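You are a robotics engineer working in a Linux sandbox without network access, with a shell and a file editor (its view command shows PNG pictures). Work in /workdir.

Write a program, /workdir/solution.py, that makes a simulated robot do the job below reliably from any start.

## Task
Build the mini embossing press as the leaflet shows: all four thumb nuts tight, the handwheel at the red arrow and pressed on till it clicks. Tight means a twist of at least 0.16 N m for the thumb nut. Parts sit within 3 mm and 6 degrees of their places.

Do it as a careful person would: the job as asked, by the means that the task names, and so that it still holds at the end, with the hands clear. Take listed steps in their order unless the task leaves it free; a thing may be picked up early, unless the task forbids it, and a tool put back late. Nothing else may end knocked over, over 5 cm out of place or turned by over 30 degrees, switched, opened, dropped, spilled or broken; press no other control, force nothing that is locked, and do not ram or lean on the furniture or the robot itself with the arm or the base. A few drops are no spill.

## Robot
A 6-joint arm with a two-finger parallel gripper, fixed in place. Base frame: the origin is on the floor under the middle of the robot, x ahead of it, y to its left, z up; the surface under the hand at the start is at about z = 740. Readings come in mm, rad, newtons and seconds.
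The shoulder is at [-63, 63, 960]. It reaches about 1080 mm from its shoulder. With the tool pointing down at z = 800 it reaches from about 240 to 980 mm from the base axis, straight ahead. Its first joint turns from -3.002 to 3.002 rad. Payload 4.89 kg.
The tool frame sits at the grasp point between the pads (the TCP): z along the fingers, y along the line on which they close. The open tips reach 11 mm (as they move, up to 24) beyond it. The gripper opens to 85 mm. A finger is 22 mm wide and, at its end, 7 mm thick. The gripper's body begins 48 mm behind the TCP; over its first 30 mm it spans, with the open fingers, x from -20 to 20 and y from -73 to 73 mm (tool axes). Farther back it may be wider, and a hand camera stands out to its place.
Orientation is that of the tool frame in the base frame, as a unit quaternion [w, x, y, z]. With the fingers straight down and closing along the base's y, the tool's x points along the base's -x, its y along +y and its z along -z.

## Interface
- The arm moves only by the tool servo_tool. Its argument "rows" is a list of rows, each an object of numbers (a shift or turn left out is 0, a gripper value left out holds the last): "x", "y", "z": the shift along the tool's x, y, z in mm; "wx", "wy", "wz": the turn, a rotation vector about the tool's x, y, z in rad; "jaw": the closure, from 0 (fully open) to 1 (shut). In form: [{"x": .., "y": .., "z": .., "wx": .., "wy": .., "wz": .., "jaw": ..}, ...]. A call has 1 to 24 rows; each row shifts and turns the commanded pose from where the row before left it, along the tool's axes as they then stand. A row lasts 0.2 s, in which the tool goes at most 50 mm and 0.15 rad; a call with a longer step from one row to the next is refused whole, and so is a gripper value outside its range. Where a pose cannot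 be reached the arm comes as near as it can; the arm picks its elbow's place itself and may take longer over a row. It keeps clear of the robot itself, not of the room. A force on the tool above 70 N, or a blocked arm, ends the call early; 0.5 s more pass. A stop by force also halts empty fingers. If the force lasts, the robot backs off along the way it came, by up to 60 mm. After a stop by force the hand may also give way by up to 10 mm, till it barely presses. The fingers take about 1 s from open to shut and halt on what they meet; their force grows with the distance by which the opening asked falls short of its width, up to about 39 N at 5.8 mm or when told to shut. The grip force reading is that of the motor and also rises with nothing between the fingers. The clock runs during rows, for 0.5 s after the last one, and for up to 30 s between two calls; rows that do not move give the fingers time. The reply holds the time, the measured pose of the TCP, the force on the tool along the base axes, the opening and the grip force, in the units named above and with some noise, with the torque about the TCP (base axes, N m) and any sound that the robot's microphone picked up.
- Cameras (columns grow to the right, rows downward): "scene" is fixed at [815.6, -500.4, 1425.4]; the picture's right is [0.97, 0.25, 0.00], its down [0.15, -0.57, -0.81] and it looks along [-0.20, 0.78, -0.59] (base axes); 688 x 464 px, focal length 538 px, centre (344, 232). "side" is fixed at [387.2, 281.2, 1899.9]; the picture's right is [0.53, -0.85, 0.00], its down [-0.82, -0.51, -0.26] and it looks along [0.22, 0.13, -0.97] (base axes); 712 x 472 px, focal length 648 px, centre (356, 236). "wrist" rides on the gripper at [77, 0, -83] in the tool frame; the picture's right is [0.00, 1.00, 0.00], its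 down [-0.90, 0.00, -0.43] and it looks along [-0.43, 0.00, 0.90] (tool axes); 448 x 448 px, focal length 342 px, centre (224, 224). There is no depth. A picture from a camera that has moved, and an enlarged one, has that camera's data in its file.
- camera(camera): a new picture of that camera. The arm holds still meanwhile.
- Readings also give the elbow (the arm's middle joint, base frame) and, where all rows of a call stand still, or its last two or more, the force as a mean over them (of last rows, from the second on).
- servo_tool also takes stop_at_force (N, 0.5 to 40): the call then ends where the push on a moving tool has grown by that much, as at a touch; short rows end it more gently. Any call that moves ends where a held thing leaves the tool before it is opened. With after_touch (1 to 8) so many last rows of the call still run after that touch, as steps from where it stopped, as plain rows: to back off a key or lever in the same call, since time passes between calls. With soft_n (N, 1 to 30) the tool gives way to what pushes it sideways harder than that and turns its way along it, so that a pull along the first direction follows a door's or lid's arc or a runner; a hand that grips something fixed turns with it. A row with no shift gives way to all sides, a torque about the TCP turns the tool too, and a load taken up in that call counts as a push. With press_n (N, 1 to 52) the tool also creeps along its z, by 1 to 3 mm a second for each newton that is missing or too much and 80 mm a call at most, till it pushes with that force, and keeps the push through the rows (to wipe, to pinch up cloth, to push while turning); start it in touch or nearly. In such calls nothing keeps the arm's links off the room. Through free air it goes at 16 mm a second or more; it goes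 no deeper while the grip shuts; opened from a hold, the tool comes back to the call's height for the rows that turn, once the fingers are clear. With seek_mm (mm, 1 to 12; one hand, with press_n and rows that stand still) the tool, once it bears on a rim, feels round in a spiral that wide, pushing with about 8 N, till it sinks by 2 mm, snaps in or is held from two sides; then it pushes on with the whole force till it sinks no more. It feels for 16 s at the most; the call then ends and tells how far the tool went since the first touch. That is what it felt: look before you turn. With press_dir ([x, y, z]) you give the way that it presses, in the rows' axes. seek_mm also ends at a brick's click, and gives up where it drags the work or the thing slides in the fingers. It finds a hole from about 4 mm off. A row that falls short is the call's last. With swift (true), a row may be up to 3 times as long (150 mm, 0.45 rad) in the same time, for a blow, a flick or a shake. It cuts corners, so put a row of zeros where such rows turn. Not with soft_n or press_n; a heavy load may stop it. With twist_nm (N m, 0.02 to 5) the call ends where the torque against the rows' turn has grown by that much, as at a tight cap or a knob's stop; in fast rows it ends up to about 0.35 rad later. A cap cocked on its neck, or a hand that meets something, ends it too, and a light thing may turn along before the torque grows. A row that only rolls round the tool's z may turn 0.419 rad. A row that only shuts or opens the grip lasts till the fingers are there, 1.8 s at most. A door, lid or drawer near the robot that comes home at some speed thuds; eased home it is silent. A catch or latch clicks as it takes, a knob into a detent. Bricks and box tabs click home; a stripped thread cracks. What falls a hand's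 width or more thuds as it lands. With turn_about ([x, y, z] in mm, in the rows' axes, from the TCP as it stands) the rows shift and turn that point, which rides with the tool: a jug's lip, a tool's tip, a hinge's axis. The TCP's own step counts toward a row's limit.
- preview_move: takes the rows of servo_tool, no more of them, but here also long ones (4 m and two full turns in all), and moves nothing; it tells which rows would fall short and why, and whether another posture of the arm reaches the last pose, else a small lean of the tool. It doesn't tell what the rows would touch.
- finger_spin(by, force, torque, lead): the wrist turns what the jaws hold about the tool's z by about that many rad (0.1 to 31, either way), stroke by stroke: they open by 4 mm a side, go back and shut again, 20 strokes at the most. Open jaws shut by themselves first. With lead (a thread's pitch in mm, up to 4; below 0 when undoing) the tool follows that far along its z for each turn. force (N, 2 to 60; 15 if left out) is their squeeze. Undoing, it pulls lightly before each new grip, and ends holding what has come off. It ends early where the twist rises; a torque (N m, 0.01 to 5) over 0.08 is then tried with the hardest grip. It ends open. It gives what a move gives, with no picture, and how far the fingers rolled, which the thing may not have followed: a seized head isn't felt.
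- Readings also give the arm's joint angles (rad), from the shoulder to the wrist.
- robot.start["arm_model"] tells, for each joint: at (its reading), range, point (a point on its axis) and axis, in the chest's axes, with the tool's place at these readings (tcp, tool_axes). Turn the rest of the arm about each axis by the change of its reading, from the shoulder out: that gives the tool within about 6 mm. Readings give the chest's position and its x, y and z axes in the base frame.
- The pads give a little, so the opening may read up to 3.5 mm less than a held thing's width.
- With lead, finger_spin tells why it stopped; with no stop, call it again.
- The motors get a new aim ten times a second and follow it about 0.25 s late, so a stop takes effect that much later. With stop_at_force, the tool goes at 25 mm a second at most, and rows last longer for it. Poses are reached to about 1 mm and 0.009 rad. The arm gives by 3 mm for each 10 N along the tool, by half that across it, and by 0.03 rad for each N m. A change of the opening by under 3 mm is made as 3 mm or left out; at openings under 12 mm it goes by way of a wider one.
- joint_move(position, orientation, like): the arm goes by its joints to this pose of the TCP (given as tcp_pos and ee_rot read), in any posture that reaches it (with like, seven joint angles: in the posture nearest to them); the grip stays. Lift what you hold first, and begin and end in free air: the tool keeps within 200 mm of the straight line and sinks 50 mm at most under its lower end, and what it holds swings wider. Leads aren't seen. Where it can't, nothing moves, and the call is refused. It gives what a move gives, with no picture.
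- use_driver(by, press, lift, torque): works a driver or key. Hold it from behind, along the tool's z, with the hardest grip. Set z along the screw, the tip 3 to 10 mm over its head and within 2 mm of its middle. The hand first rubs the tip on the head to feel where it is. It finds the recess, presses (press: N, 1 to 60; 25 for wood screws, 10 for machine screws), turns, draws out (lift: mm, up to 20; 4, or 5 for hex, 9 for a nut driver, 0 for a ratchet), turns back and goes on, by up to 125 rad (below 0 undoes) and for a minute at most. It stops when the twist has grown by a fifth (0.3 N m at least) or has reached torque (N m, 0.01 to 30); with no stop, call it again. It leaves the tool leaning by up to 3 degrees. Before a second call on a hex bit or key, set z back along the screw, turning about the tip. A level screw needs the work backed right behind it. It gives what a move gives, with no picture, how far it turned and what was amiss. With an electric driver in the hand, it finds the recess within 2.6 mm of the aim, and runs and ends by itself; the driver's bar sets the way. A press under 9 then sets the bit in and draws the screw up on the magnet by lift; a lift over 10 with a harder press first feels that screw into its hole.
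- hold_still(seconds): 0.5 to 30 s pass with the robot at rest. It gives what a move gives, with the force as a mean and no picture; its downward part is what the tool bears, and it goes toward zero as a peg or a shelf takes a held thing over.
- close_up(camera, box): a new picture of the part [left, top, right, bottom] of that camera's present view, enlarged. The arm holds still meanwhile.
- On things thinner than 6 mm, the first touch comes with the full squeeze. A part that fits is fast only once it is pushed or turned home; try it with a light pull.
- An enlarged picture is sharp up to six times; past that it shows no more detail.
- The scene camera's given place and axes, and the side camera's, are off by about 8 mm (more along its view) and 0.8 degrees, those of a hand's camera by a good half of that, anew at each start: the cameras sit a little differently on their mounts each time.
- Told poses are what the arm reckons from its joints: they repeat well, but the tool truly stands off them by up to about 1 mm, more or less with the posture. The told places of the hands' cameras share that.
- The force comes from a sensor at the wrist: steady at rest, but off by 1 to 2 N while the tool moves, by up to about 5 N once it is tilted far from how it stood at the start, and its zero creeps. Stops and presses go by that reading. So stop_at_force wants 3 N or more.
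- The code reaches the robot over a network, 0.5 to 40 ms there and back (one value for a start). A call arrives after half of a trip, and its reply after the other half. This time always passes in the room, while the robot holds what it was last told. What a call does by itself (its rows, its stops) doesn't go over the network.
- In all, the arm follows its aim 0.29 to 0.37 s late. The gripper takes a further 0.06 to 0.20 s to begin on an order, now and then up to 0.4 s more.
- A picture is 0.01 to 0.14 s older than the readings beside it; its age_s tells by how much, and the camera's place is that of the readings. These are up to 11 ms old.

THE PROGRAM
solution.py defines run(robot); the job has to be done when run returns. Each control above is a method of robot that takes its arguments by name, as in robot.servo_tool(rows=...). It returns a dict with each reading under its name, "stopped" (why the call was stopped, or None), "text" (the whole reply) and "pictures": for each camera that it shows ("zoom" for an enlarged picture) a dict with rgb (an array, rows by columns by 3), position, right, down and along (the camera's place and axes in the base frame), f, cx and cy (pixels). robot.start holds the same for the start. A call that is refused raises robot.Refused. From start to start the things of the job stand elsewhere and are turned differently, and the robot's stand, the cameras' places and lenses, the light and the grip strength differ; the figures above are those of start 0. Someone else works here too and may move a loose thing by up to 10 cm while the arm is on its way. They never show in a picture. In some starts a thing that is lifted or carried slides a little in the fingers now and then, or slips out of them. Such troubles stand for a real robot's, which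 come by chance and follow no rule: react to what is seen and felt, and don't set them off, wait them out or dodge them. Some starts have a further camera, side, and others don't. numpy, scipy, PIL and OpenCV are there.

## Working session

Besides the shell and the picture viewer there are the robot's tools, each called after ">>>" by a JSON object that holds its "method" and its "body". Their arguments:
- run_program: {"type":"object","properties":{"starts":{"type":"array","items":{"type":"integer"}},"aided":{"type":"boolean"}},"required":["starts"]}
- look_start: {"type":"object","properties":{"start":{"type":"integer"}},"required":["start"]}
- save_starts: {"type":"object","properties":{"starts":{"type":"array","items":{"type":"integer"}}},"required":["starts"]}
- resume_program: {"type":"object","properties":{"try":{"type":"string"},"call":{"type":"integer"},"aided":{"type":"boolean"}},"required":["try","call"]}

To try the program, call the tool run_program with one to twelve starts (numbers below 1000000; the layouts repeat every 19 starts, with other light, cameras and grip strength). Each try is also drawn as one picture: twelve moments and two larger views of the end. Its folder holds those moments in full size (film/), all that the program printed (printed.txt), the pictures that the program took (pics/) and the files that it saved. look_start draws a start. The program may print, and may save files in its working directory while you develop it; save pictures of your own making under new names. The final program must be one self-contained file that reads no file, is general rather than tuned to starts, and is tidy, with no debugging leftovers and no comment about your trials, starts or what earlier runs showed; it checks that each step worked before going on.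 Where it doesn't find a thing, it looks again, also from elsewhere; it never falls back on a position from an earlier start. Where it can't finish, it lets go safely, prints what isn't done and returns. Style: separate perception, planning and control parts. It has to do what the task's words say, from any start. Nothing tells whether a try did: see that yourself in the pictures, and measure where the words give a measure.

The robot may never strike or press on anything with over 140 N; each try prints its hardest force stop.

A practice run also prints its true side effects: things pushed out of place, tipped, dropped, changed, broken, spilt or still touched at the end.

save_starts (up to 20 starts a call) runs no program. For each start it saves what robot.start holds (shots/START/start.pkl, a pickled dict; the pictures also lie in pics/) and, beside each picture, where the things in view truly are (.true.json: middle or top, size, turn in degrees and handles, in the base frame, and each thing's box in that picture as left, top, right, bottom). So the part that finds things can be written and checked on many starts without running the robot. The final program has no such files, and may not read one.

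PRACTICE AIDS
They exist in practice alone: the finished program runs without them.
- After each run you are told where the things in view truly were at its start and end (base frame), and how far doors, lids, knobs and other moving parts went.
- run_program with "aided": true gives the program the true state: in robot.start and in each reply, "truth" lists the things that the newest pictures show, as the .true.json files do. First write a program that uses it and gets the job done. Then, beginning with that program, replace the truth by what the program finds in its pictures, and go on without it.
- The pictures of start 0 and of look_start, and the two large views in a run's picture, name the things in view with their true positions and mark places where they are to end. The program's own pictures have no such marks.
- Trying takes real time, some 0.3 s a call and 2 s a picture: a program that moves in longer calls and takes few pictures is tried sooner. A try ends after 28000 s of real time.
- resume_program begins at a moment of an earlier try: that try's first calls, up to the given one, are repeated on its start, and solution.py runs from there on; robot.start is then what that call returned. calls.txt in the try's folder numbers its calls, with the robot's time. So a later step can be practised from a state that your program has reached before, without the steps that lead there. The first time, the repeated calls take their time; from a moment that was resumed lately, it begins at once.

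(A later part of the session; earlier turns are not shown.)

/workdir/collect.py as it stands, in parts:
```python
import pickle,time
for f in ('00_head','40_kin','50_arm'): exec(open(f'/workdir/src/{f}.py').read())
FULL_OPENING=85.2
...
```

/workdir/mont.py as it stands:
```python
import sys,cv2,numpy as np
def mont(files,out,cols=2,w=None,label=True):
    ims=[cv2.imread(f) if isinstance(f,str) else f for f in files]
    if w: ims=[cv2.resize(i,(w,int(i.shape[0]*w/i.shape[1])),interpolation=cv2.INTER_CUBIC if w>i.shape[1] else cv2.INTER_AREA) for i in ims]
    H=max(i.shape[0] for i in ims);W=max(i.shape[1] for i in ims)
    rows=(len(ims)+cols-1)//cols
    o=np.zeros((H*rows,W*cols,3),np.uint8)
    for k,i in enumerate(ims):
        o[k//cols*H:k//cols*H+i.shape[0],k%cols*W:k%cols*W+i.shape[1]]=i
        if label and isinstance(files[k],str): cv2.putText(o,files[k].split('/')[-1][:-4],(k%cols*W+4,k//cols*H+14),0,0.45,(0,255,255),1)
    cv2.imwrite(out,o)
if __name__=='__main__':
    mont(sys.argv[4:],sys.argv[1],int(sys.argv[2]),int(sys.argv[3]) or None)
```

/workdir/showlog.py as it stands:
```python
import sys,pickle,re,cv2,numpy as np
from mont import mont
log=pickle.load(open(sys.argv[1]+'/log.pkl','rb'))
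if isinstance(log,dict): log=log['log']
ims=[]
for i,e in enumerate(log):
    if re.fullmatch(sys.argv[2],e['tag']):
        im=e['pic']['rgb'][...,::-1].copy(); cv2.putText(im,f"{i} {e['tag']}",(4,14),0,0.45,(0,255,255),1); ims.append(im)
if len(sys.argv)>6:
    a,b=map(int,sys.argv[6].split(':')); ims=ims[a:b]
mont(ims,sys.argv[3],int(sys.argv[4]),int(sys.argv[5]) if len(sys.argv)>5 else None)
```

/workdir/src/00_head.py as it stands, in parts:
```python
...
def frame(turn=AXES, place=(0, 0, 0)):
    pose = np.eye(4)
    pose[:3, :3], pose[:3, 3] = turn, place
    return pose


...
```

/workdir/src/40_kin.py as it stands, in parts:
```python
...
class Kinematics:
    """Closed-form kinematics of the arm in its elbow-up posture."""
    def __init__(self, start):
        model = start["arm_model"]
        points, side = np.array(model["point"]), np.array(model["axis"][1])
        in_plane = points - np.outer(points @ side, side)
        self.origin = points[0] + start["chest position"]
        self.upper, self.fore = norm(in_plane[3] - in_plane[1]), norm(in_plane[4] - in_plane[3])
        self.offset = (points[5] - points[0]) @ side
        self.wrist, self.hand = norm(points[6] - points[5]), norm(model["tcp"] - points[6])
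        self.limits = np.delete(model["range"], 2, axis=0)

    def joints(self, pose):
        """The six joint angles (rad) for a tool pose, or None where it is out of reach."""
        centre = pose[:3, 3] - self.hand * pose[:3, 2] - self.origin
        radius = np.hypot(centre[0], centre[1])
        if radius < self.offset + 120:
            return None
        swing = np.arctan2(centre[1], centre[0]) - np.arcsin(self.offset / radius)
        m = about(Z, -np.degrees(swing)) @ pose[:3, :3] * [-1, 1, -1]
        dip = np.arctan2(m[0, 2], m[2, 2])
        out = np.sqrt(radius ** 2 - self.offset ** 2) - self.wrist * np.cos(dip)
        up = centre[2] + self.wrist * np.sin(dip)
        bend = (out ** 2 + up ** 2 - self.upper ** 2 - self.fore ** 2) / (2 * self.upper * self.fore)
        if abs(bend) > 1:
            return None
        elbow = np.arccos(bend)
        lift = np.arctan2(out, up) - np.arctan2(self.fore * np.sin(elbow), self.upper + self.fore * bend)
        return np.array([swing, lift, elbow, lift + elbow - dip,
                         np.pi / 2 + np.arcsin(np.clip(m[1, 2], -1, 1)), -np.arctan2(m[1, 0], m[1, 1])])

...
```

View /workdir/v/a.png

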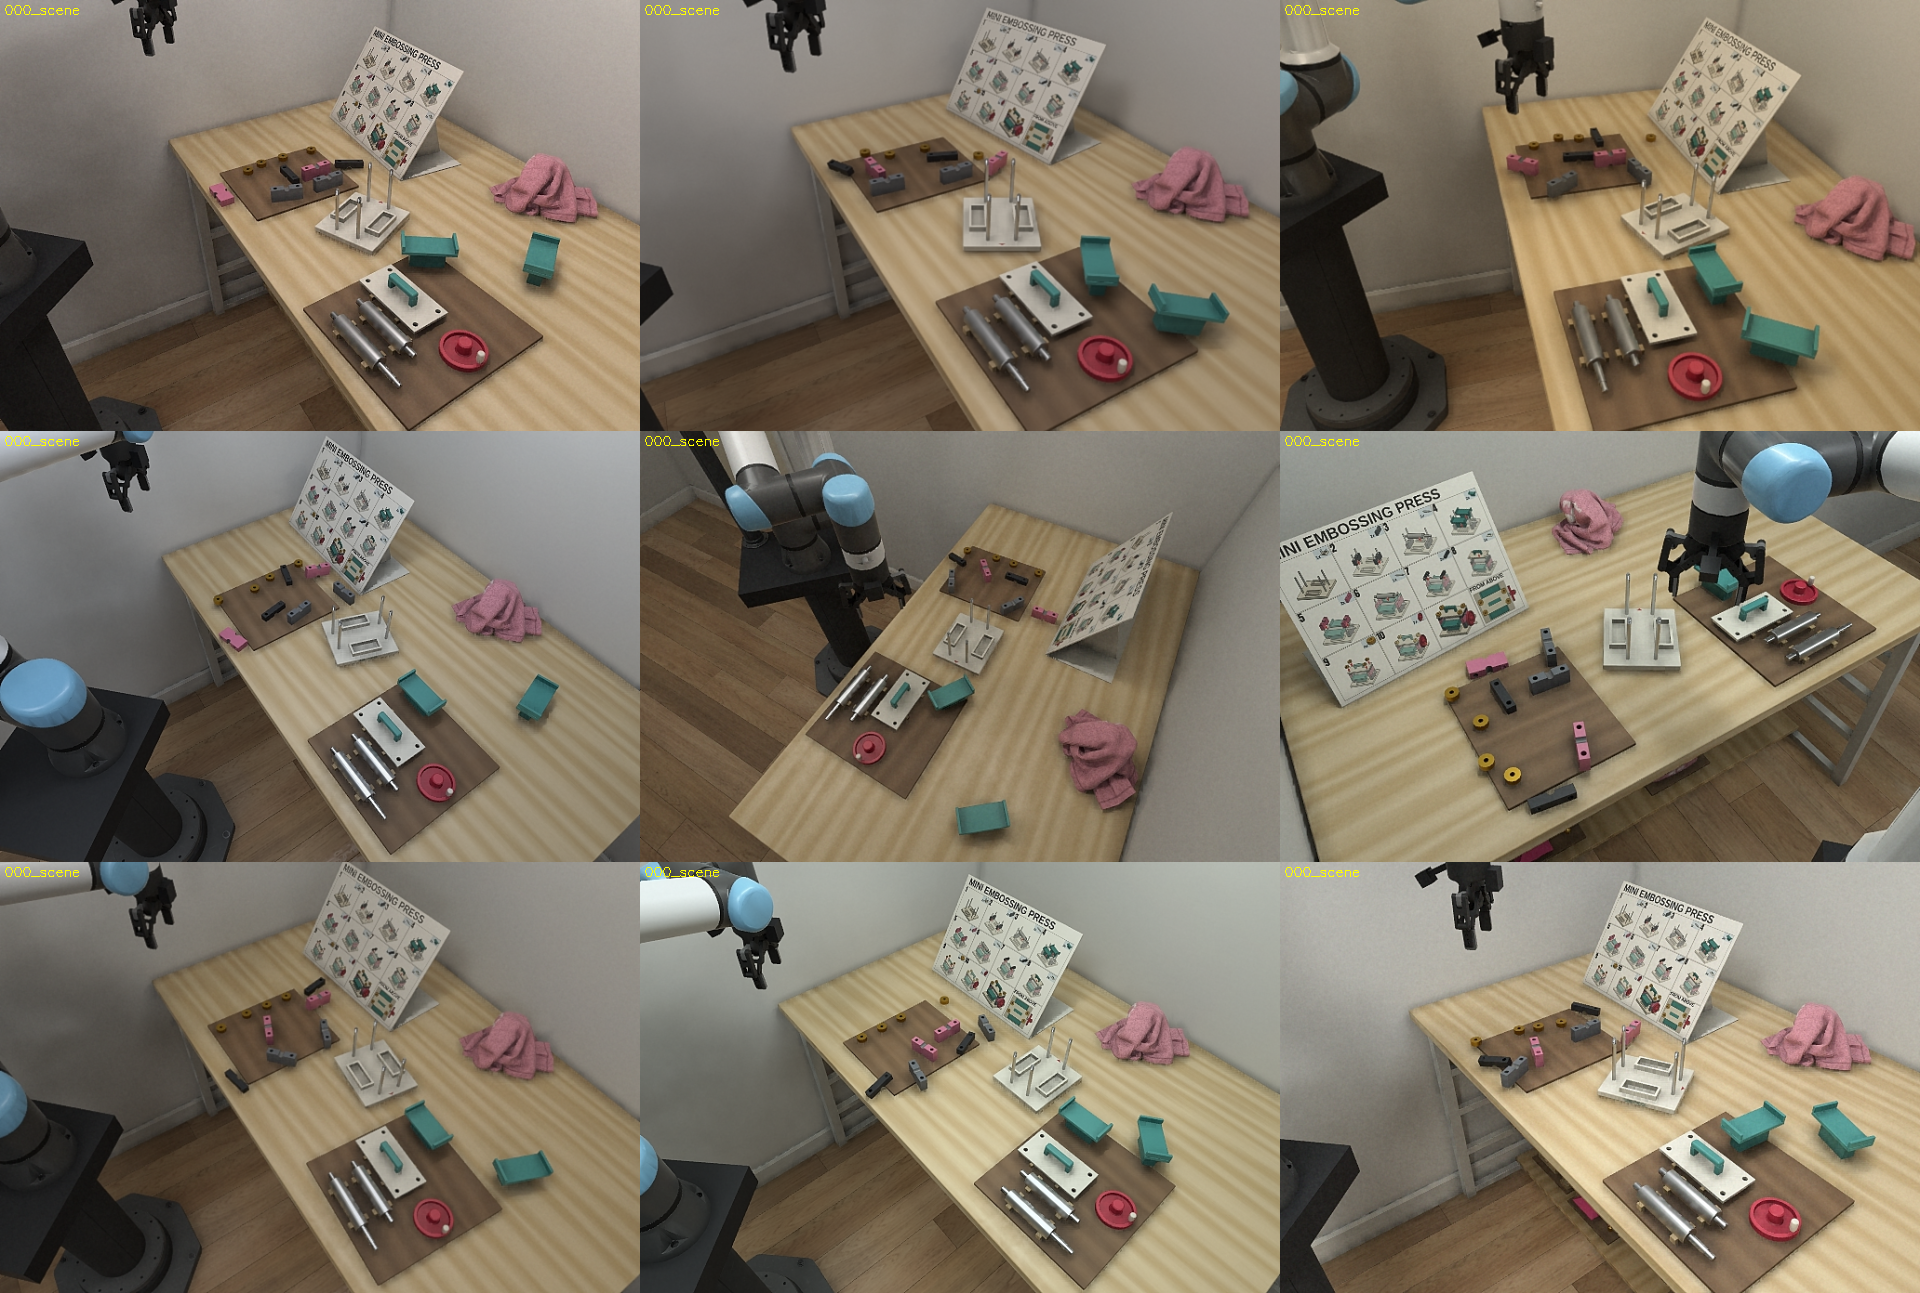

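View /workdir/v/b.png

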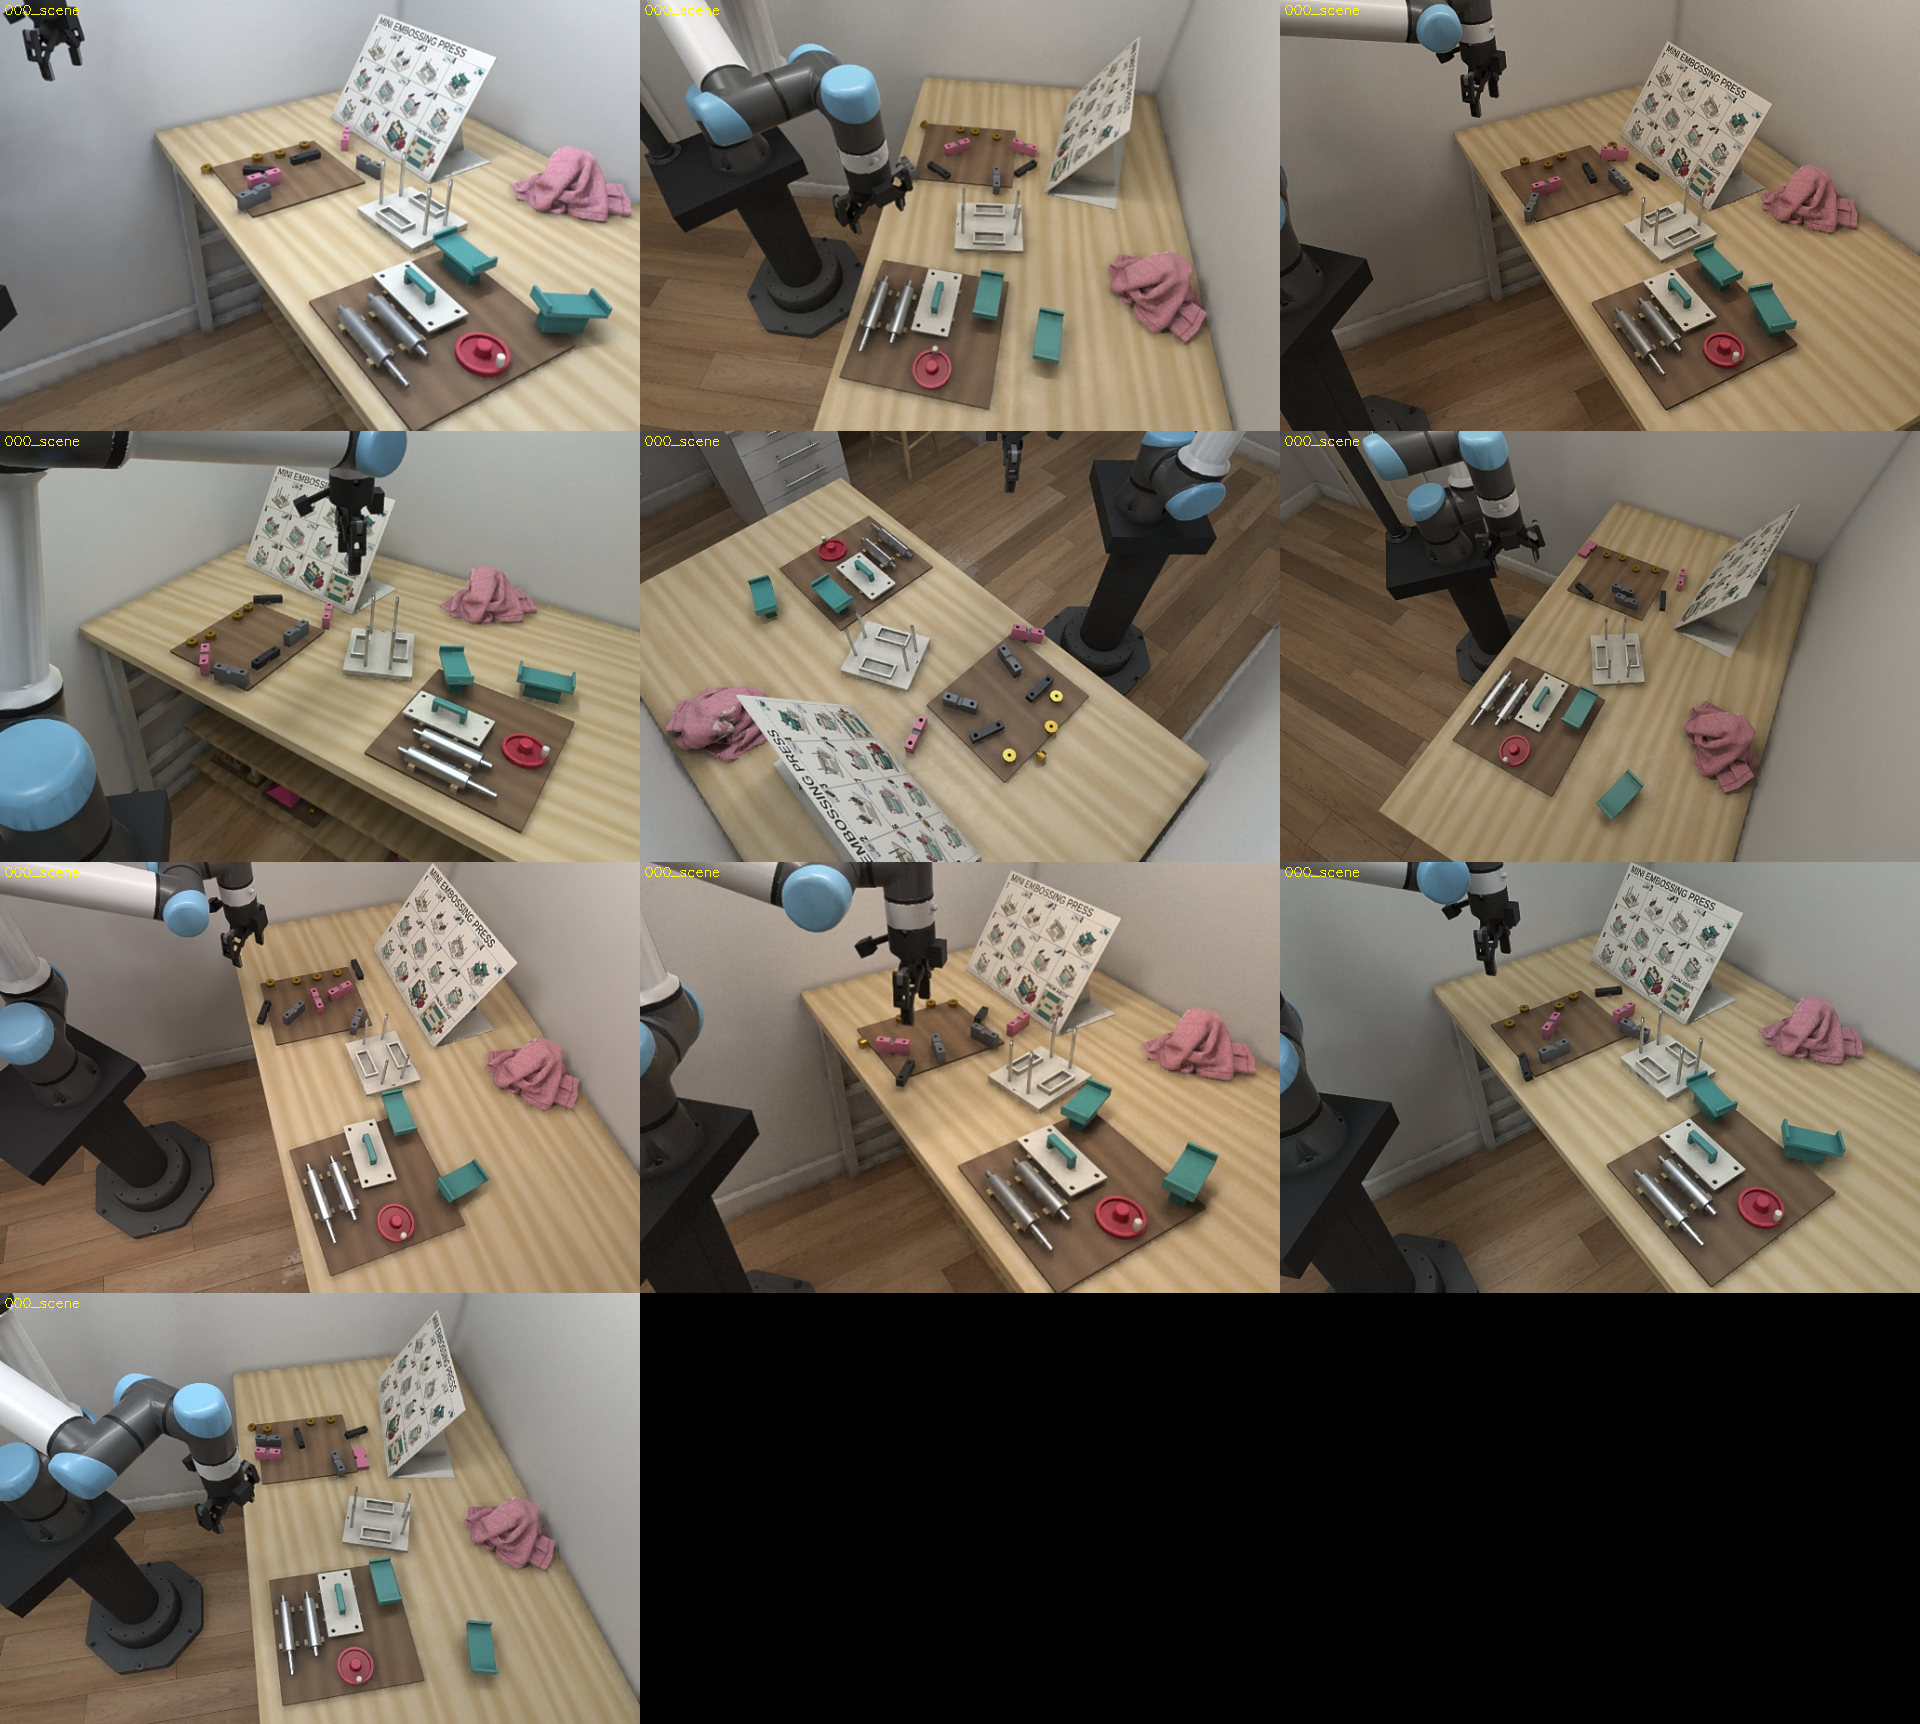

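```bash
cd /workdir && python showlog.py runs/017_start0 partz v/a.png 6 320; python showlog.py runs/017_start13 partz v/b.png 6 320
```

```text
(no output)
```

View /workdir/v/a.png

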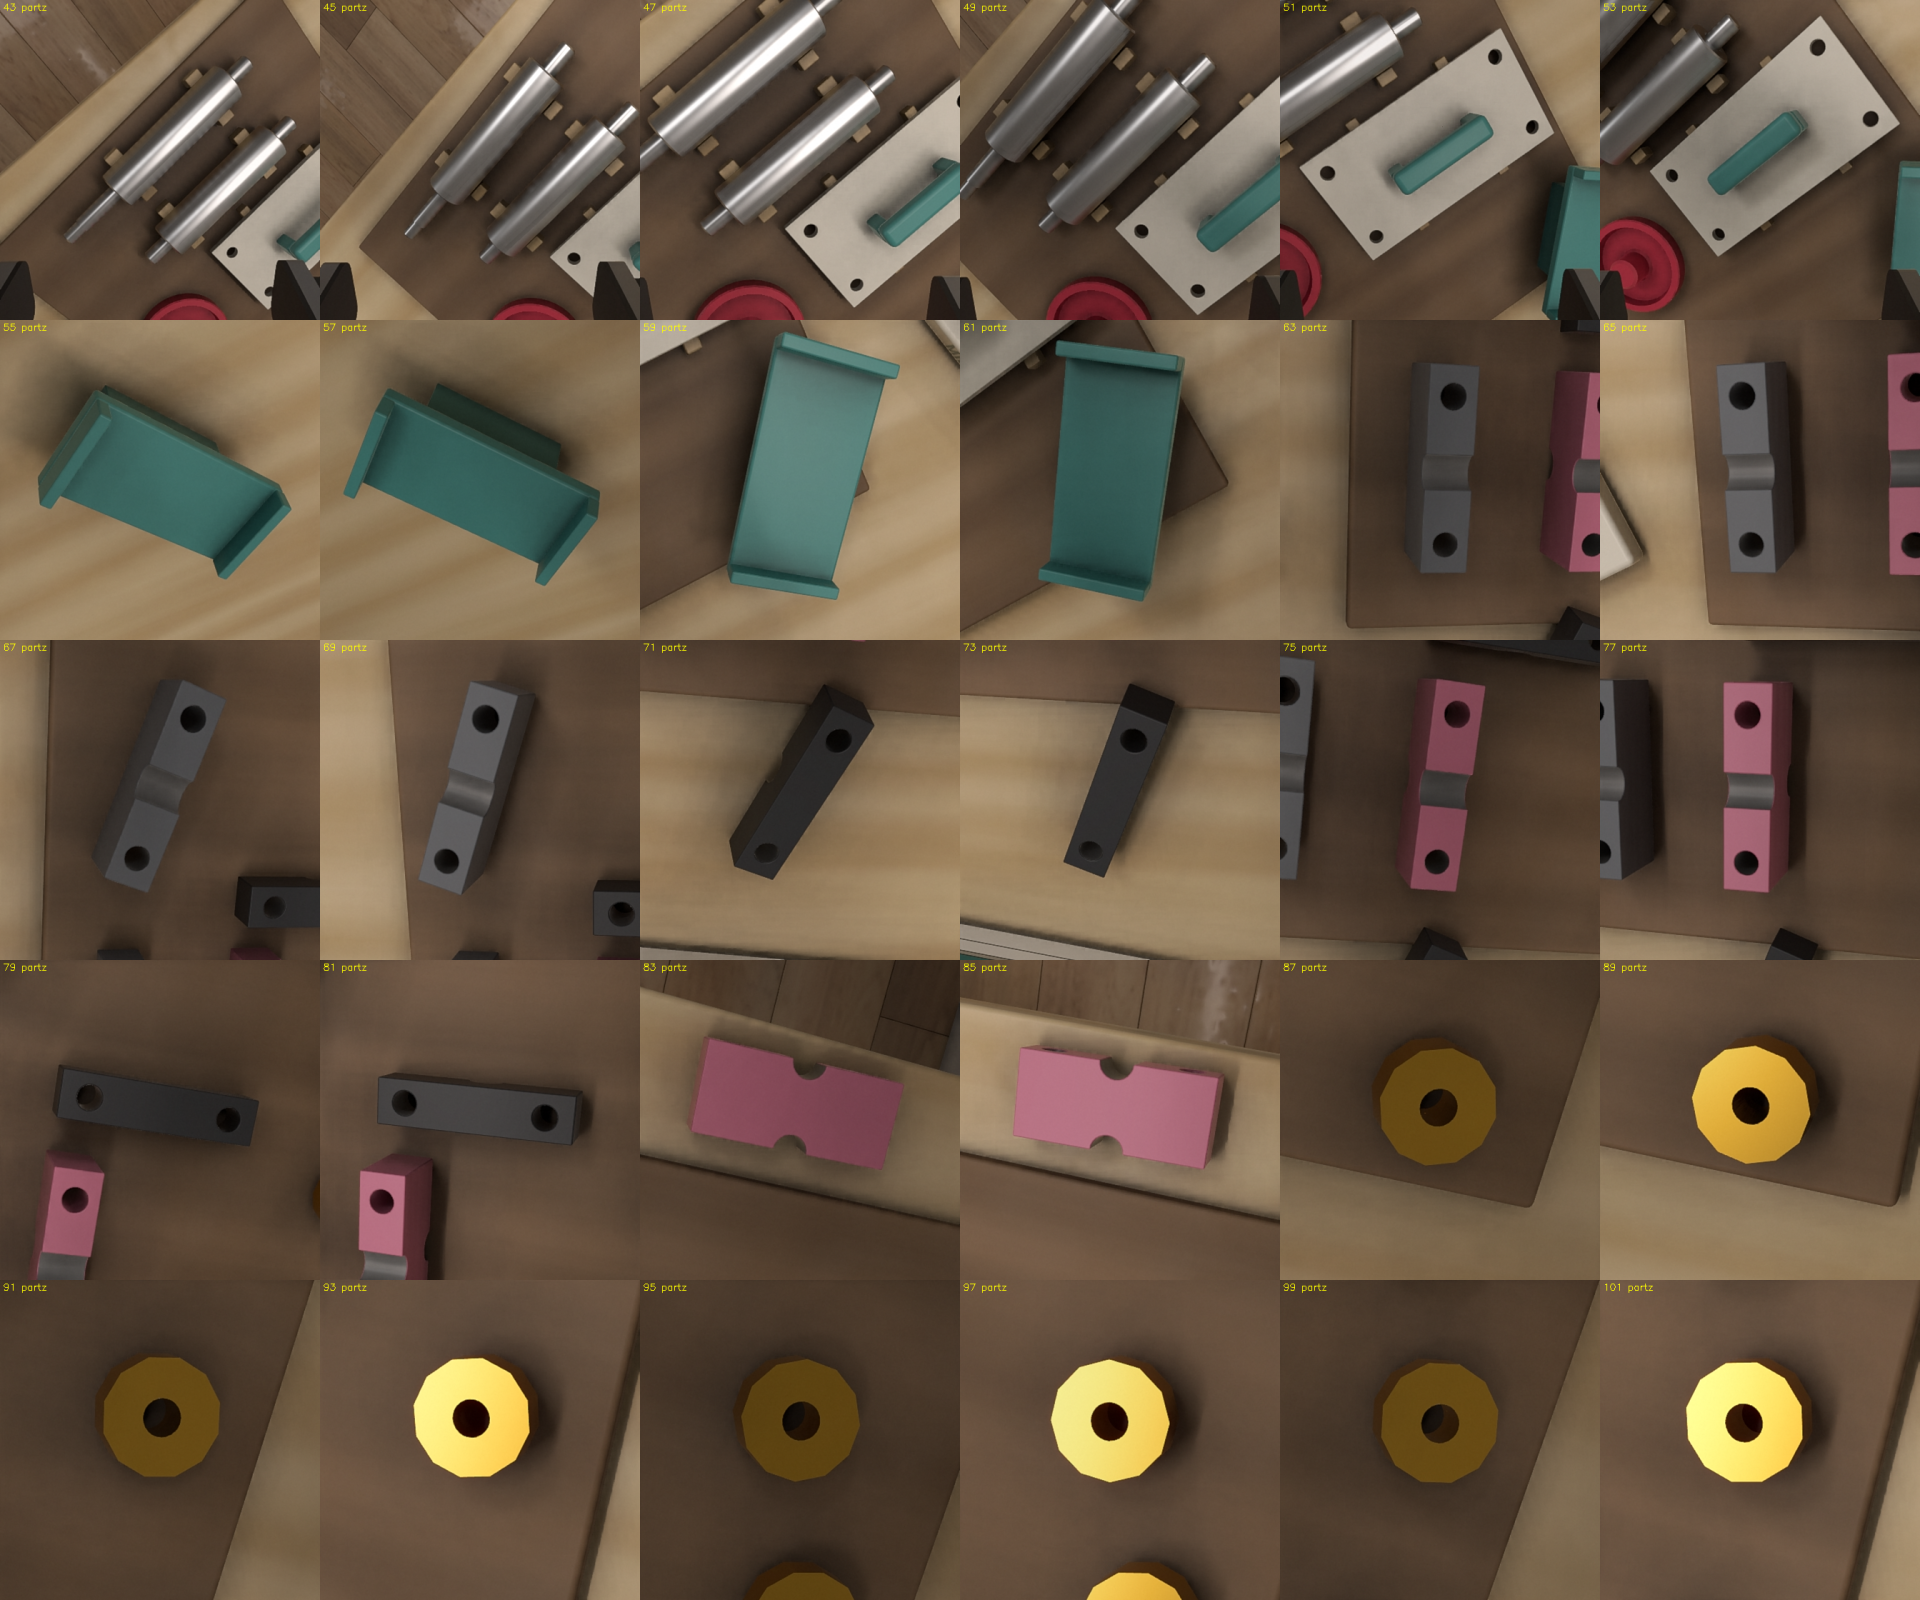

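View /workdir/v/b.png

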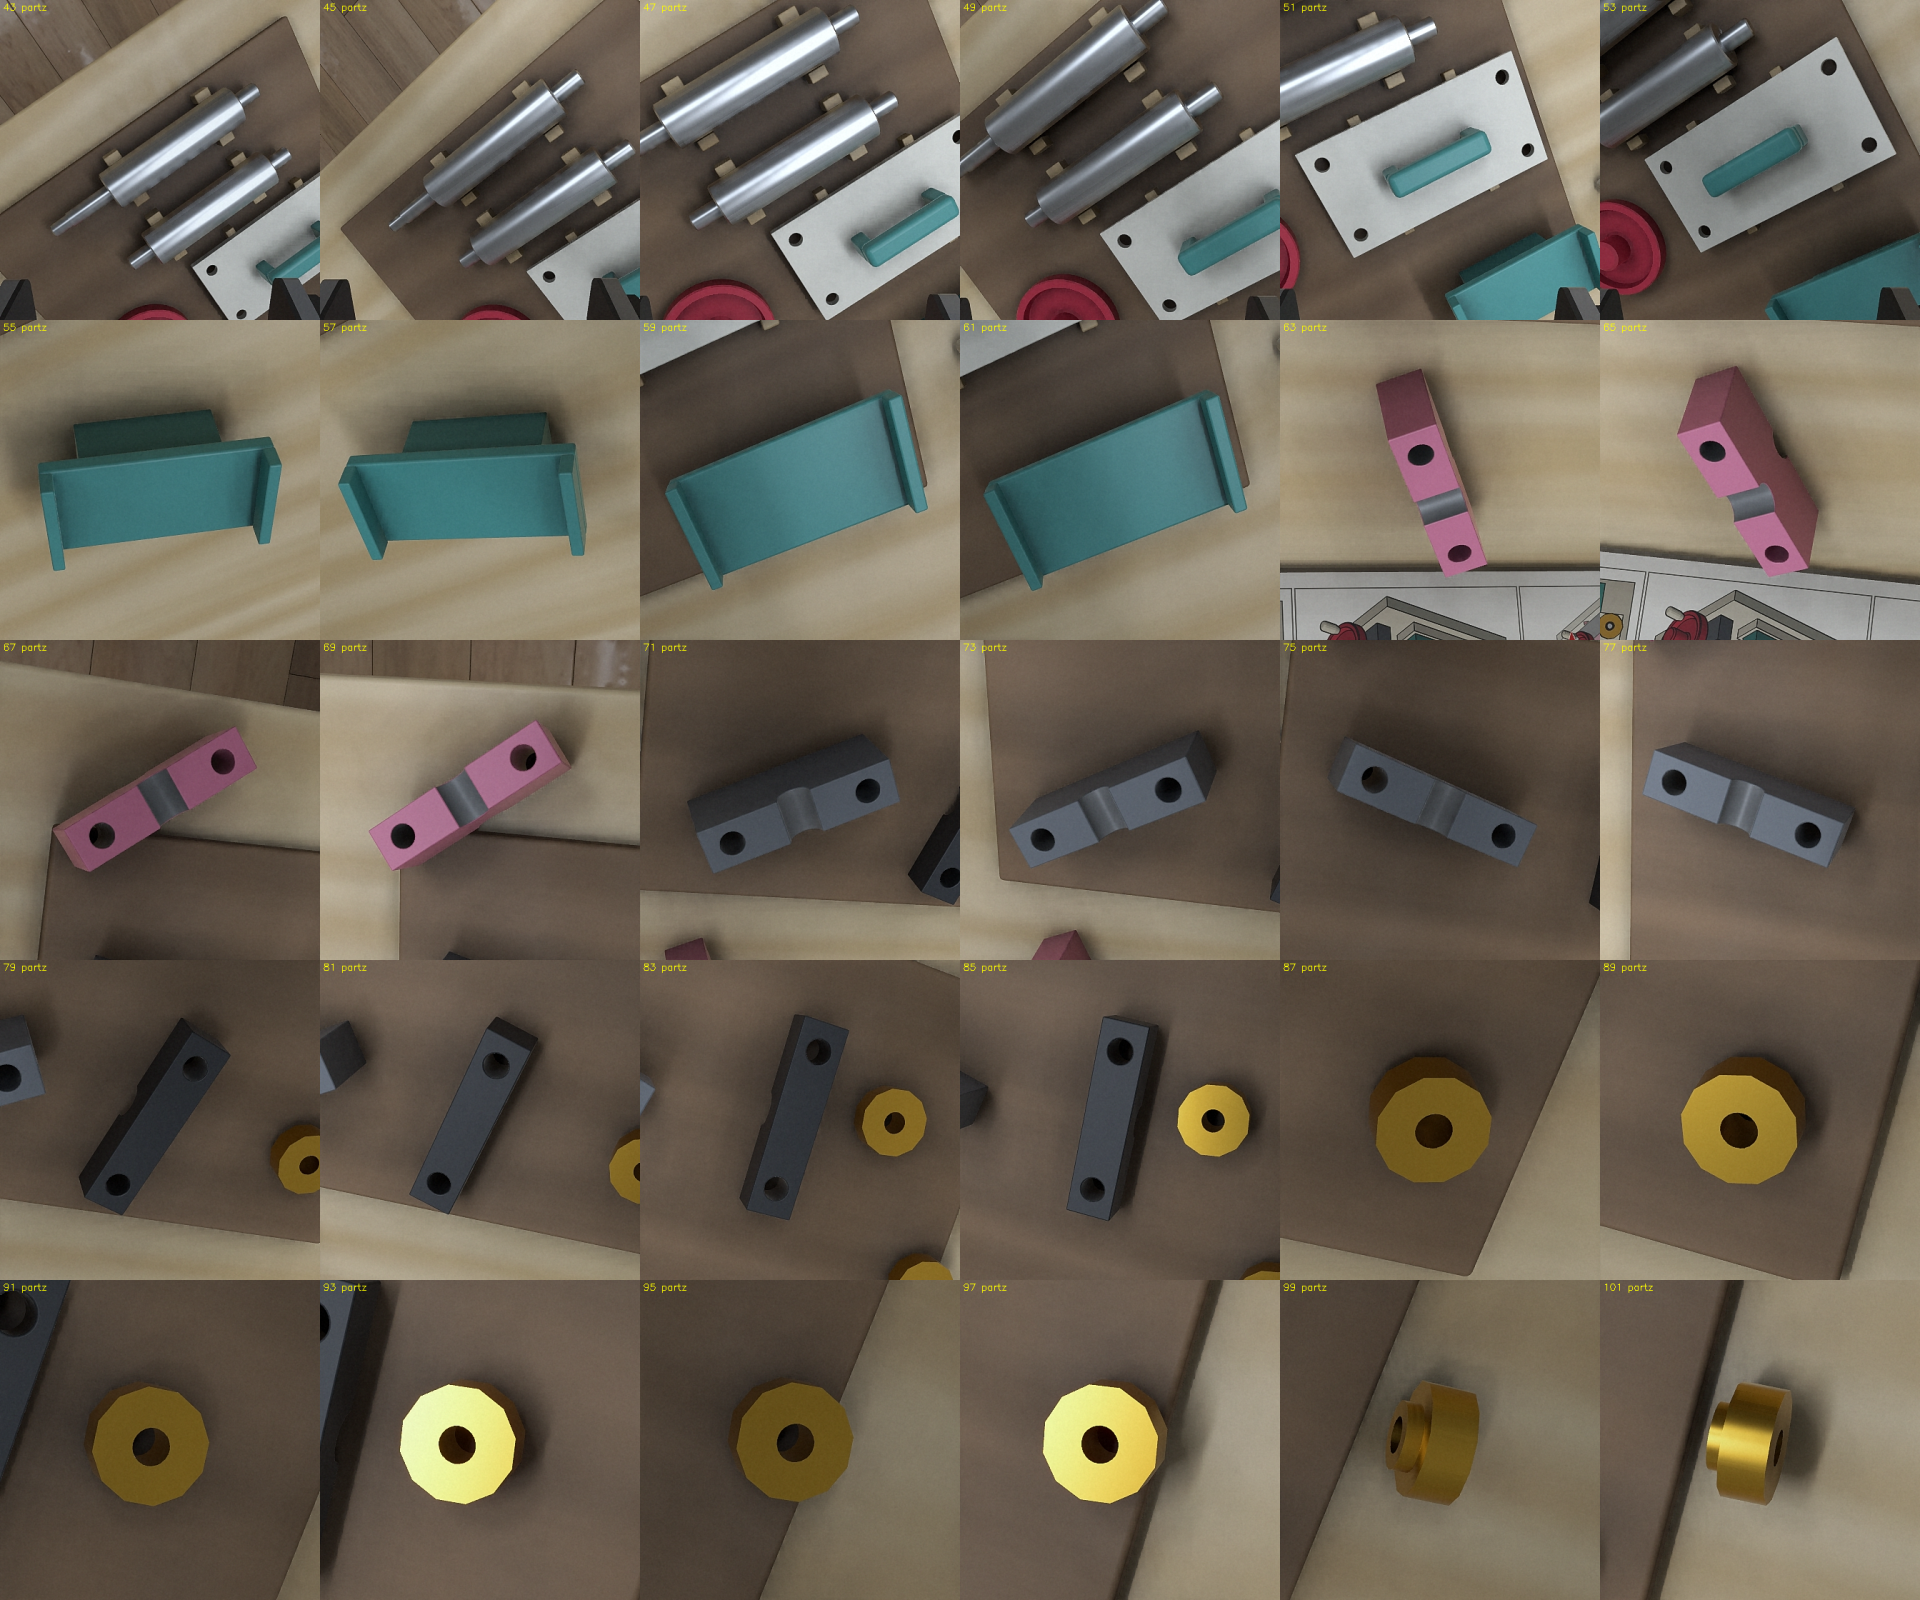

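```bash
cd /workdir && python - <<'E'
s=open('src/40_kin.py').read()
s=s.replace('''        self.wrist, self.hand = norm(points[6] - points[5]), norm(model["tcp"] - points[6])
''','''        self.wrist = (points[5] - points[6]) @ model["axis"][5]
        self.hand = (model["tcp"] - points[5]) @ model["axis"][6]
''')
open('src/40_kin.py','w').write(s)
import pickle
for f in ('00_head','40_kin'): exec(open(f'/workdir/src/{f}.py').read())
for i in range(19):
    s=pickle.load(open(f'shots/{i}/start.pkl','rb'))
    k=Kinematics(s);w,x,y,z=s['ee_rot'];P=frame(Rotation.from_quat([x,y,z,w]).as_matrix(),s['tcp_pos'])
    print(i,np.round([k.upper,k.fore,k.offset,k.wrist,k.hand],1),np.round(k.origin),np.round(k.joints(P)-np.delete(s['joint angles'],2),3),np.round(s['tcp_pos']),np.round(np.delete(s['joint angles'],2),2), s['pictures']['wrist']['f'],list(s['pictures']))
E
python showlog.py runs/017_start0 'cal.z' v/a.png 4 448
```

```text
0 [425.  392.  134.  100.  242.1] [ 60.  -0. 960.] [-0.     0.001  0.    -0.    -0.    -0.   ] [ 174.  517. 1075.] [1.1  0.06 1.68 1.74 1.57 1.1 ] 342.5 ['scene', 'wrist', 'side']
1 [425.  391.9 134.  100.1 242. ] [ 60.   0. 960.] [-0.001  0.001 -0.001 -0.002 -0.     0.   ] [ 299.  450. 1067.] [0.82 0.02 1.75 1.76 1.57 0.82] 342.5 ['scene', 'wrist', 'side']
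2 [425. 392. 134. 100. 242.] [ 60.   0. 960.] [ 0.001  0.     0.001  0.001 -0.    -0.002] [477. 249. 998.] [0.26 0.01 1.94 1.95 1.57 0.26] 342.5 ['scene', 'wrist', 'side']
3 [425.  392.  134.   99.9 242. ] [ 60.  -0. 960.] [-0.001  0.001 -0.001 -0.    -0.     0.001] [   8.  505. 1064.] [1.41 0.01 1.76 1.78 1.57 1.4 ] 342.5 ['scene', 'wrist', 'side']
4 [425. 392. 134. 100. 242.] [ 60.   0. 960.] [-0. -0.  0.  0. -0. -0.] [ 520.  208. 1005.] [0.16 0.05 1.88 1.93 1.57 0.16] 342.5 ['scene', 'wrist', 'side']
5 [425.  392.1 134.1 100.  242.1] [ 60.  -0. 960.] [ 0.    -0.     0.001  0.001  0.     0.   ] [ 398.  341. 1015.] [ 0.51 -0.02  1.92  1.9   1.57  0.5 ] 342.5 ['scene', 'wrist', 'side']
6 [425.  391.9 134.  100.  242. ] [ 60.   0. 960.] [ 0.     0.001 -0.     0.    -0.     0.   ] [ 198.  463. 1053.] [ 1.   -0.04  1.84  1.8   1.57  1.  ] 342.5 ['scene', 'wrist', 'side']
7 [425.  392.  134.1  99.9 242.1] [ 60.   0. 960.] [-0.    -0.     0.    -0.    -0.001 -0.001] [ 147.  476. 1024.] [ 1.11 -0.02  1.9   1.88  1.57  1.11] 342.5 ['scene', 'wrist', 'side']
8 [425.  392.1 134.   99.9 242. ] [ 60.   0. 960.] [-0.     0.    -0.001 -0.001 -0.002 -0.   ] [ 336.  432. 1072.] [0.74 0.02 1.73 1.75 1.57 0.74] 342.5 ['scene', 'wrist', 'side']
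9 [425.  392.  134.   99.9 242. ] [ 60.   0. 960.] [ 0.001  0.001 -0.001 -0.    -0.     0.001] [  30.  546. 1006.] [1.38 0.14 1.77 1.92 1.57 1.38] 342.5 ['scene', 'wrist', 'side']
10 [425.  392.  134.  100.  242.1] [ 60.   0. 960.] [-0.001  0.    -0.    -0.    -0.    -0.001] [ 628.  129. 1005.] [-0.01  0.23  1.67  1.9   1.57 -0.01] 342.5 ['scene', 'wrist', 'side']
11 [425.  392.  134.  100.  242.1] [ 60.   0. 960.] [ 0.     0.001 -0.001 -0.003 -0.     0.   ] [ 334.  431. 1049.] [0.74 0.03 1.78 1.82 1.57 0.74] 342.5 ['scene', 'wrist', 'side']
12 [425.  391.9 134.  100.1 242.1] [ 60.   0. 960.] [ 0.001 -0.    -0.    -0.001 -0.001 -0.001] [ 501.  390. 1048.] [0.49 0.22 1.57 1.79 1.57 0.5 ] 342.5 ['scene', 'wrist', 'side']
13 [425.  392.  134.  100.  242.1] [ 60.   0. 960.] [-0.001 -0.     0.    -0.001 -0.     0.   ] [ 471.  221. 1056.] [ 0.2  -0.08  1.87  1.79  1.57  0.2 ] 342.5 ['scene', 'wrist', 'side']
14 [425.  392.  134.  100.  242.1] [ 60.   0. 960.] [ 0.002 -0.     0.001 -0.     0.001 -0.   ] [ 467.  208. 1079.] [ 0.18 -0.12  1.84  1.72  1.57  0.18] 342.5 ['scene', 'wrist', 'side']
15 [425.  392.  134.   99.9 242. ] [ 60.   0. 960.] [ 0.    -0.    -0.001 -0.001 -0.     0.   ] [314. 448. 984.] [0.79 0.09 1.89 1.98 1.57 0.79] 342.5 ['scene', 'wrist', 'side']
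16 [425. 392. 134. 100. 242.] [ 60.   0. 960.] [ 0.    -0.001  0.001  0.001 -0.     0.   ] [461. 250. 996.] [ 0.27 -0.02  1.98  1.95  1.57  0.27] 342.5 ['scene', 'wrist', 'side']
17 [425.  392.  134.1 100.  242.1] [ 60.  -0. 960.] [ 0.001 -0.     0.002  0.003 -0.    -0.001] [ 336.  382. 1002.] [ 0.66 -0.03  1.97  1.94  1.57  0.66] 342.5 ['scene', 'wrist', 'side']
18 [425.  392.  134.   99.9 242.1] [ 60.  -0. 960.] [-0.     0.001 -0.001 -0.001 -0.    -0.   ] [ 525.  195. 1006.] [0.13 0.04 1.88 1.93 1.57 0.13] 342.5 ['scene', 'wrist', 'side']
```

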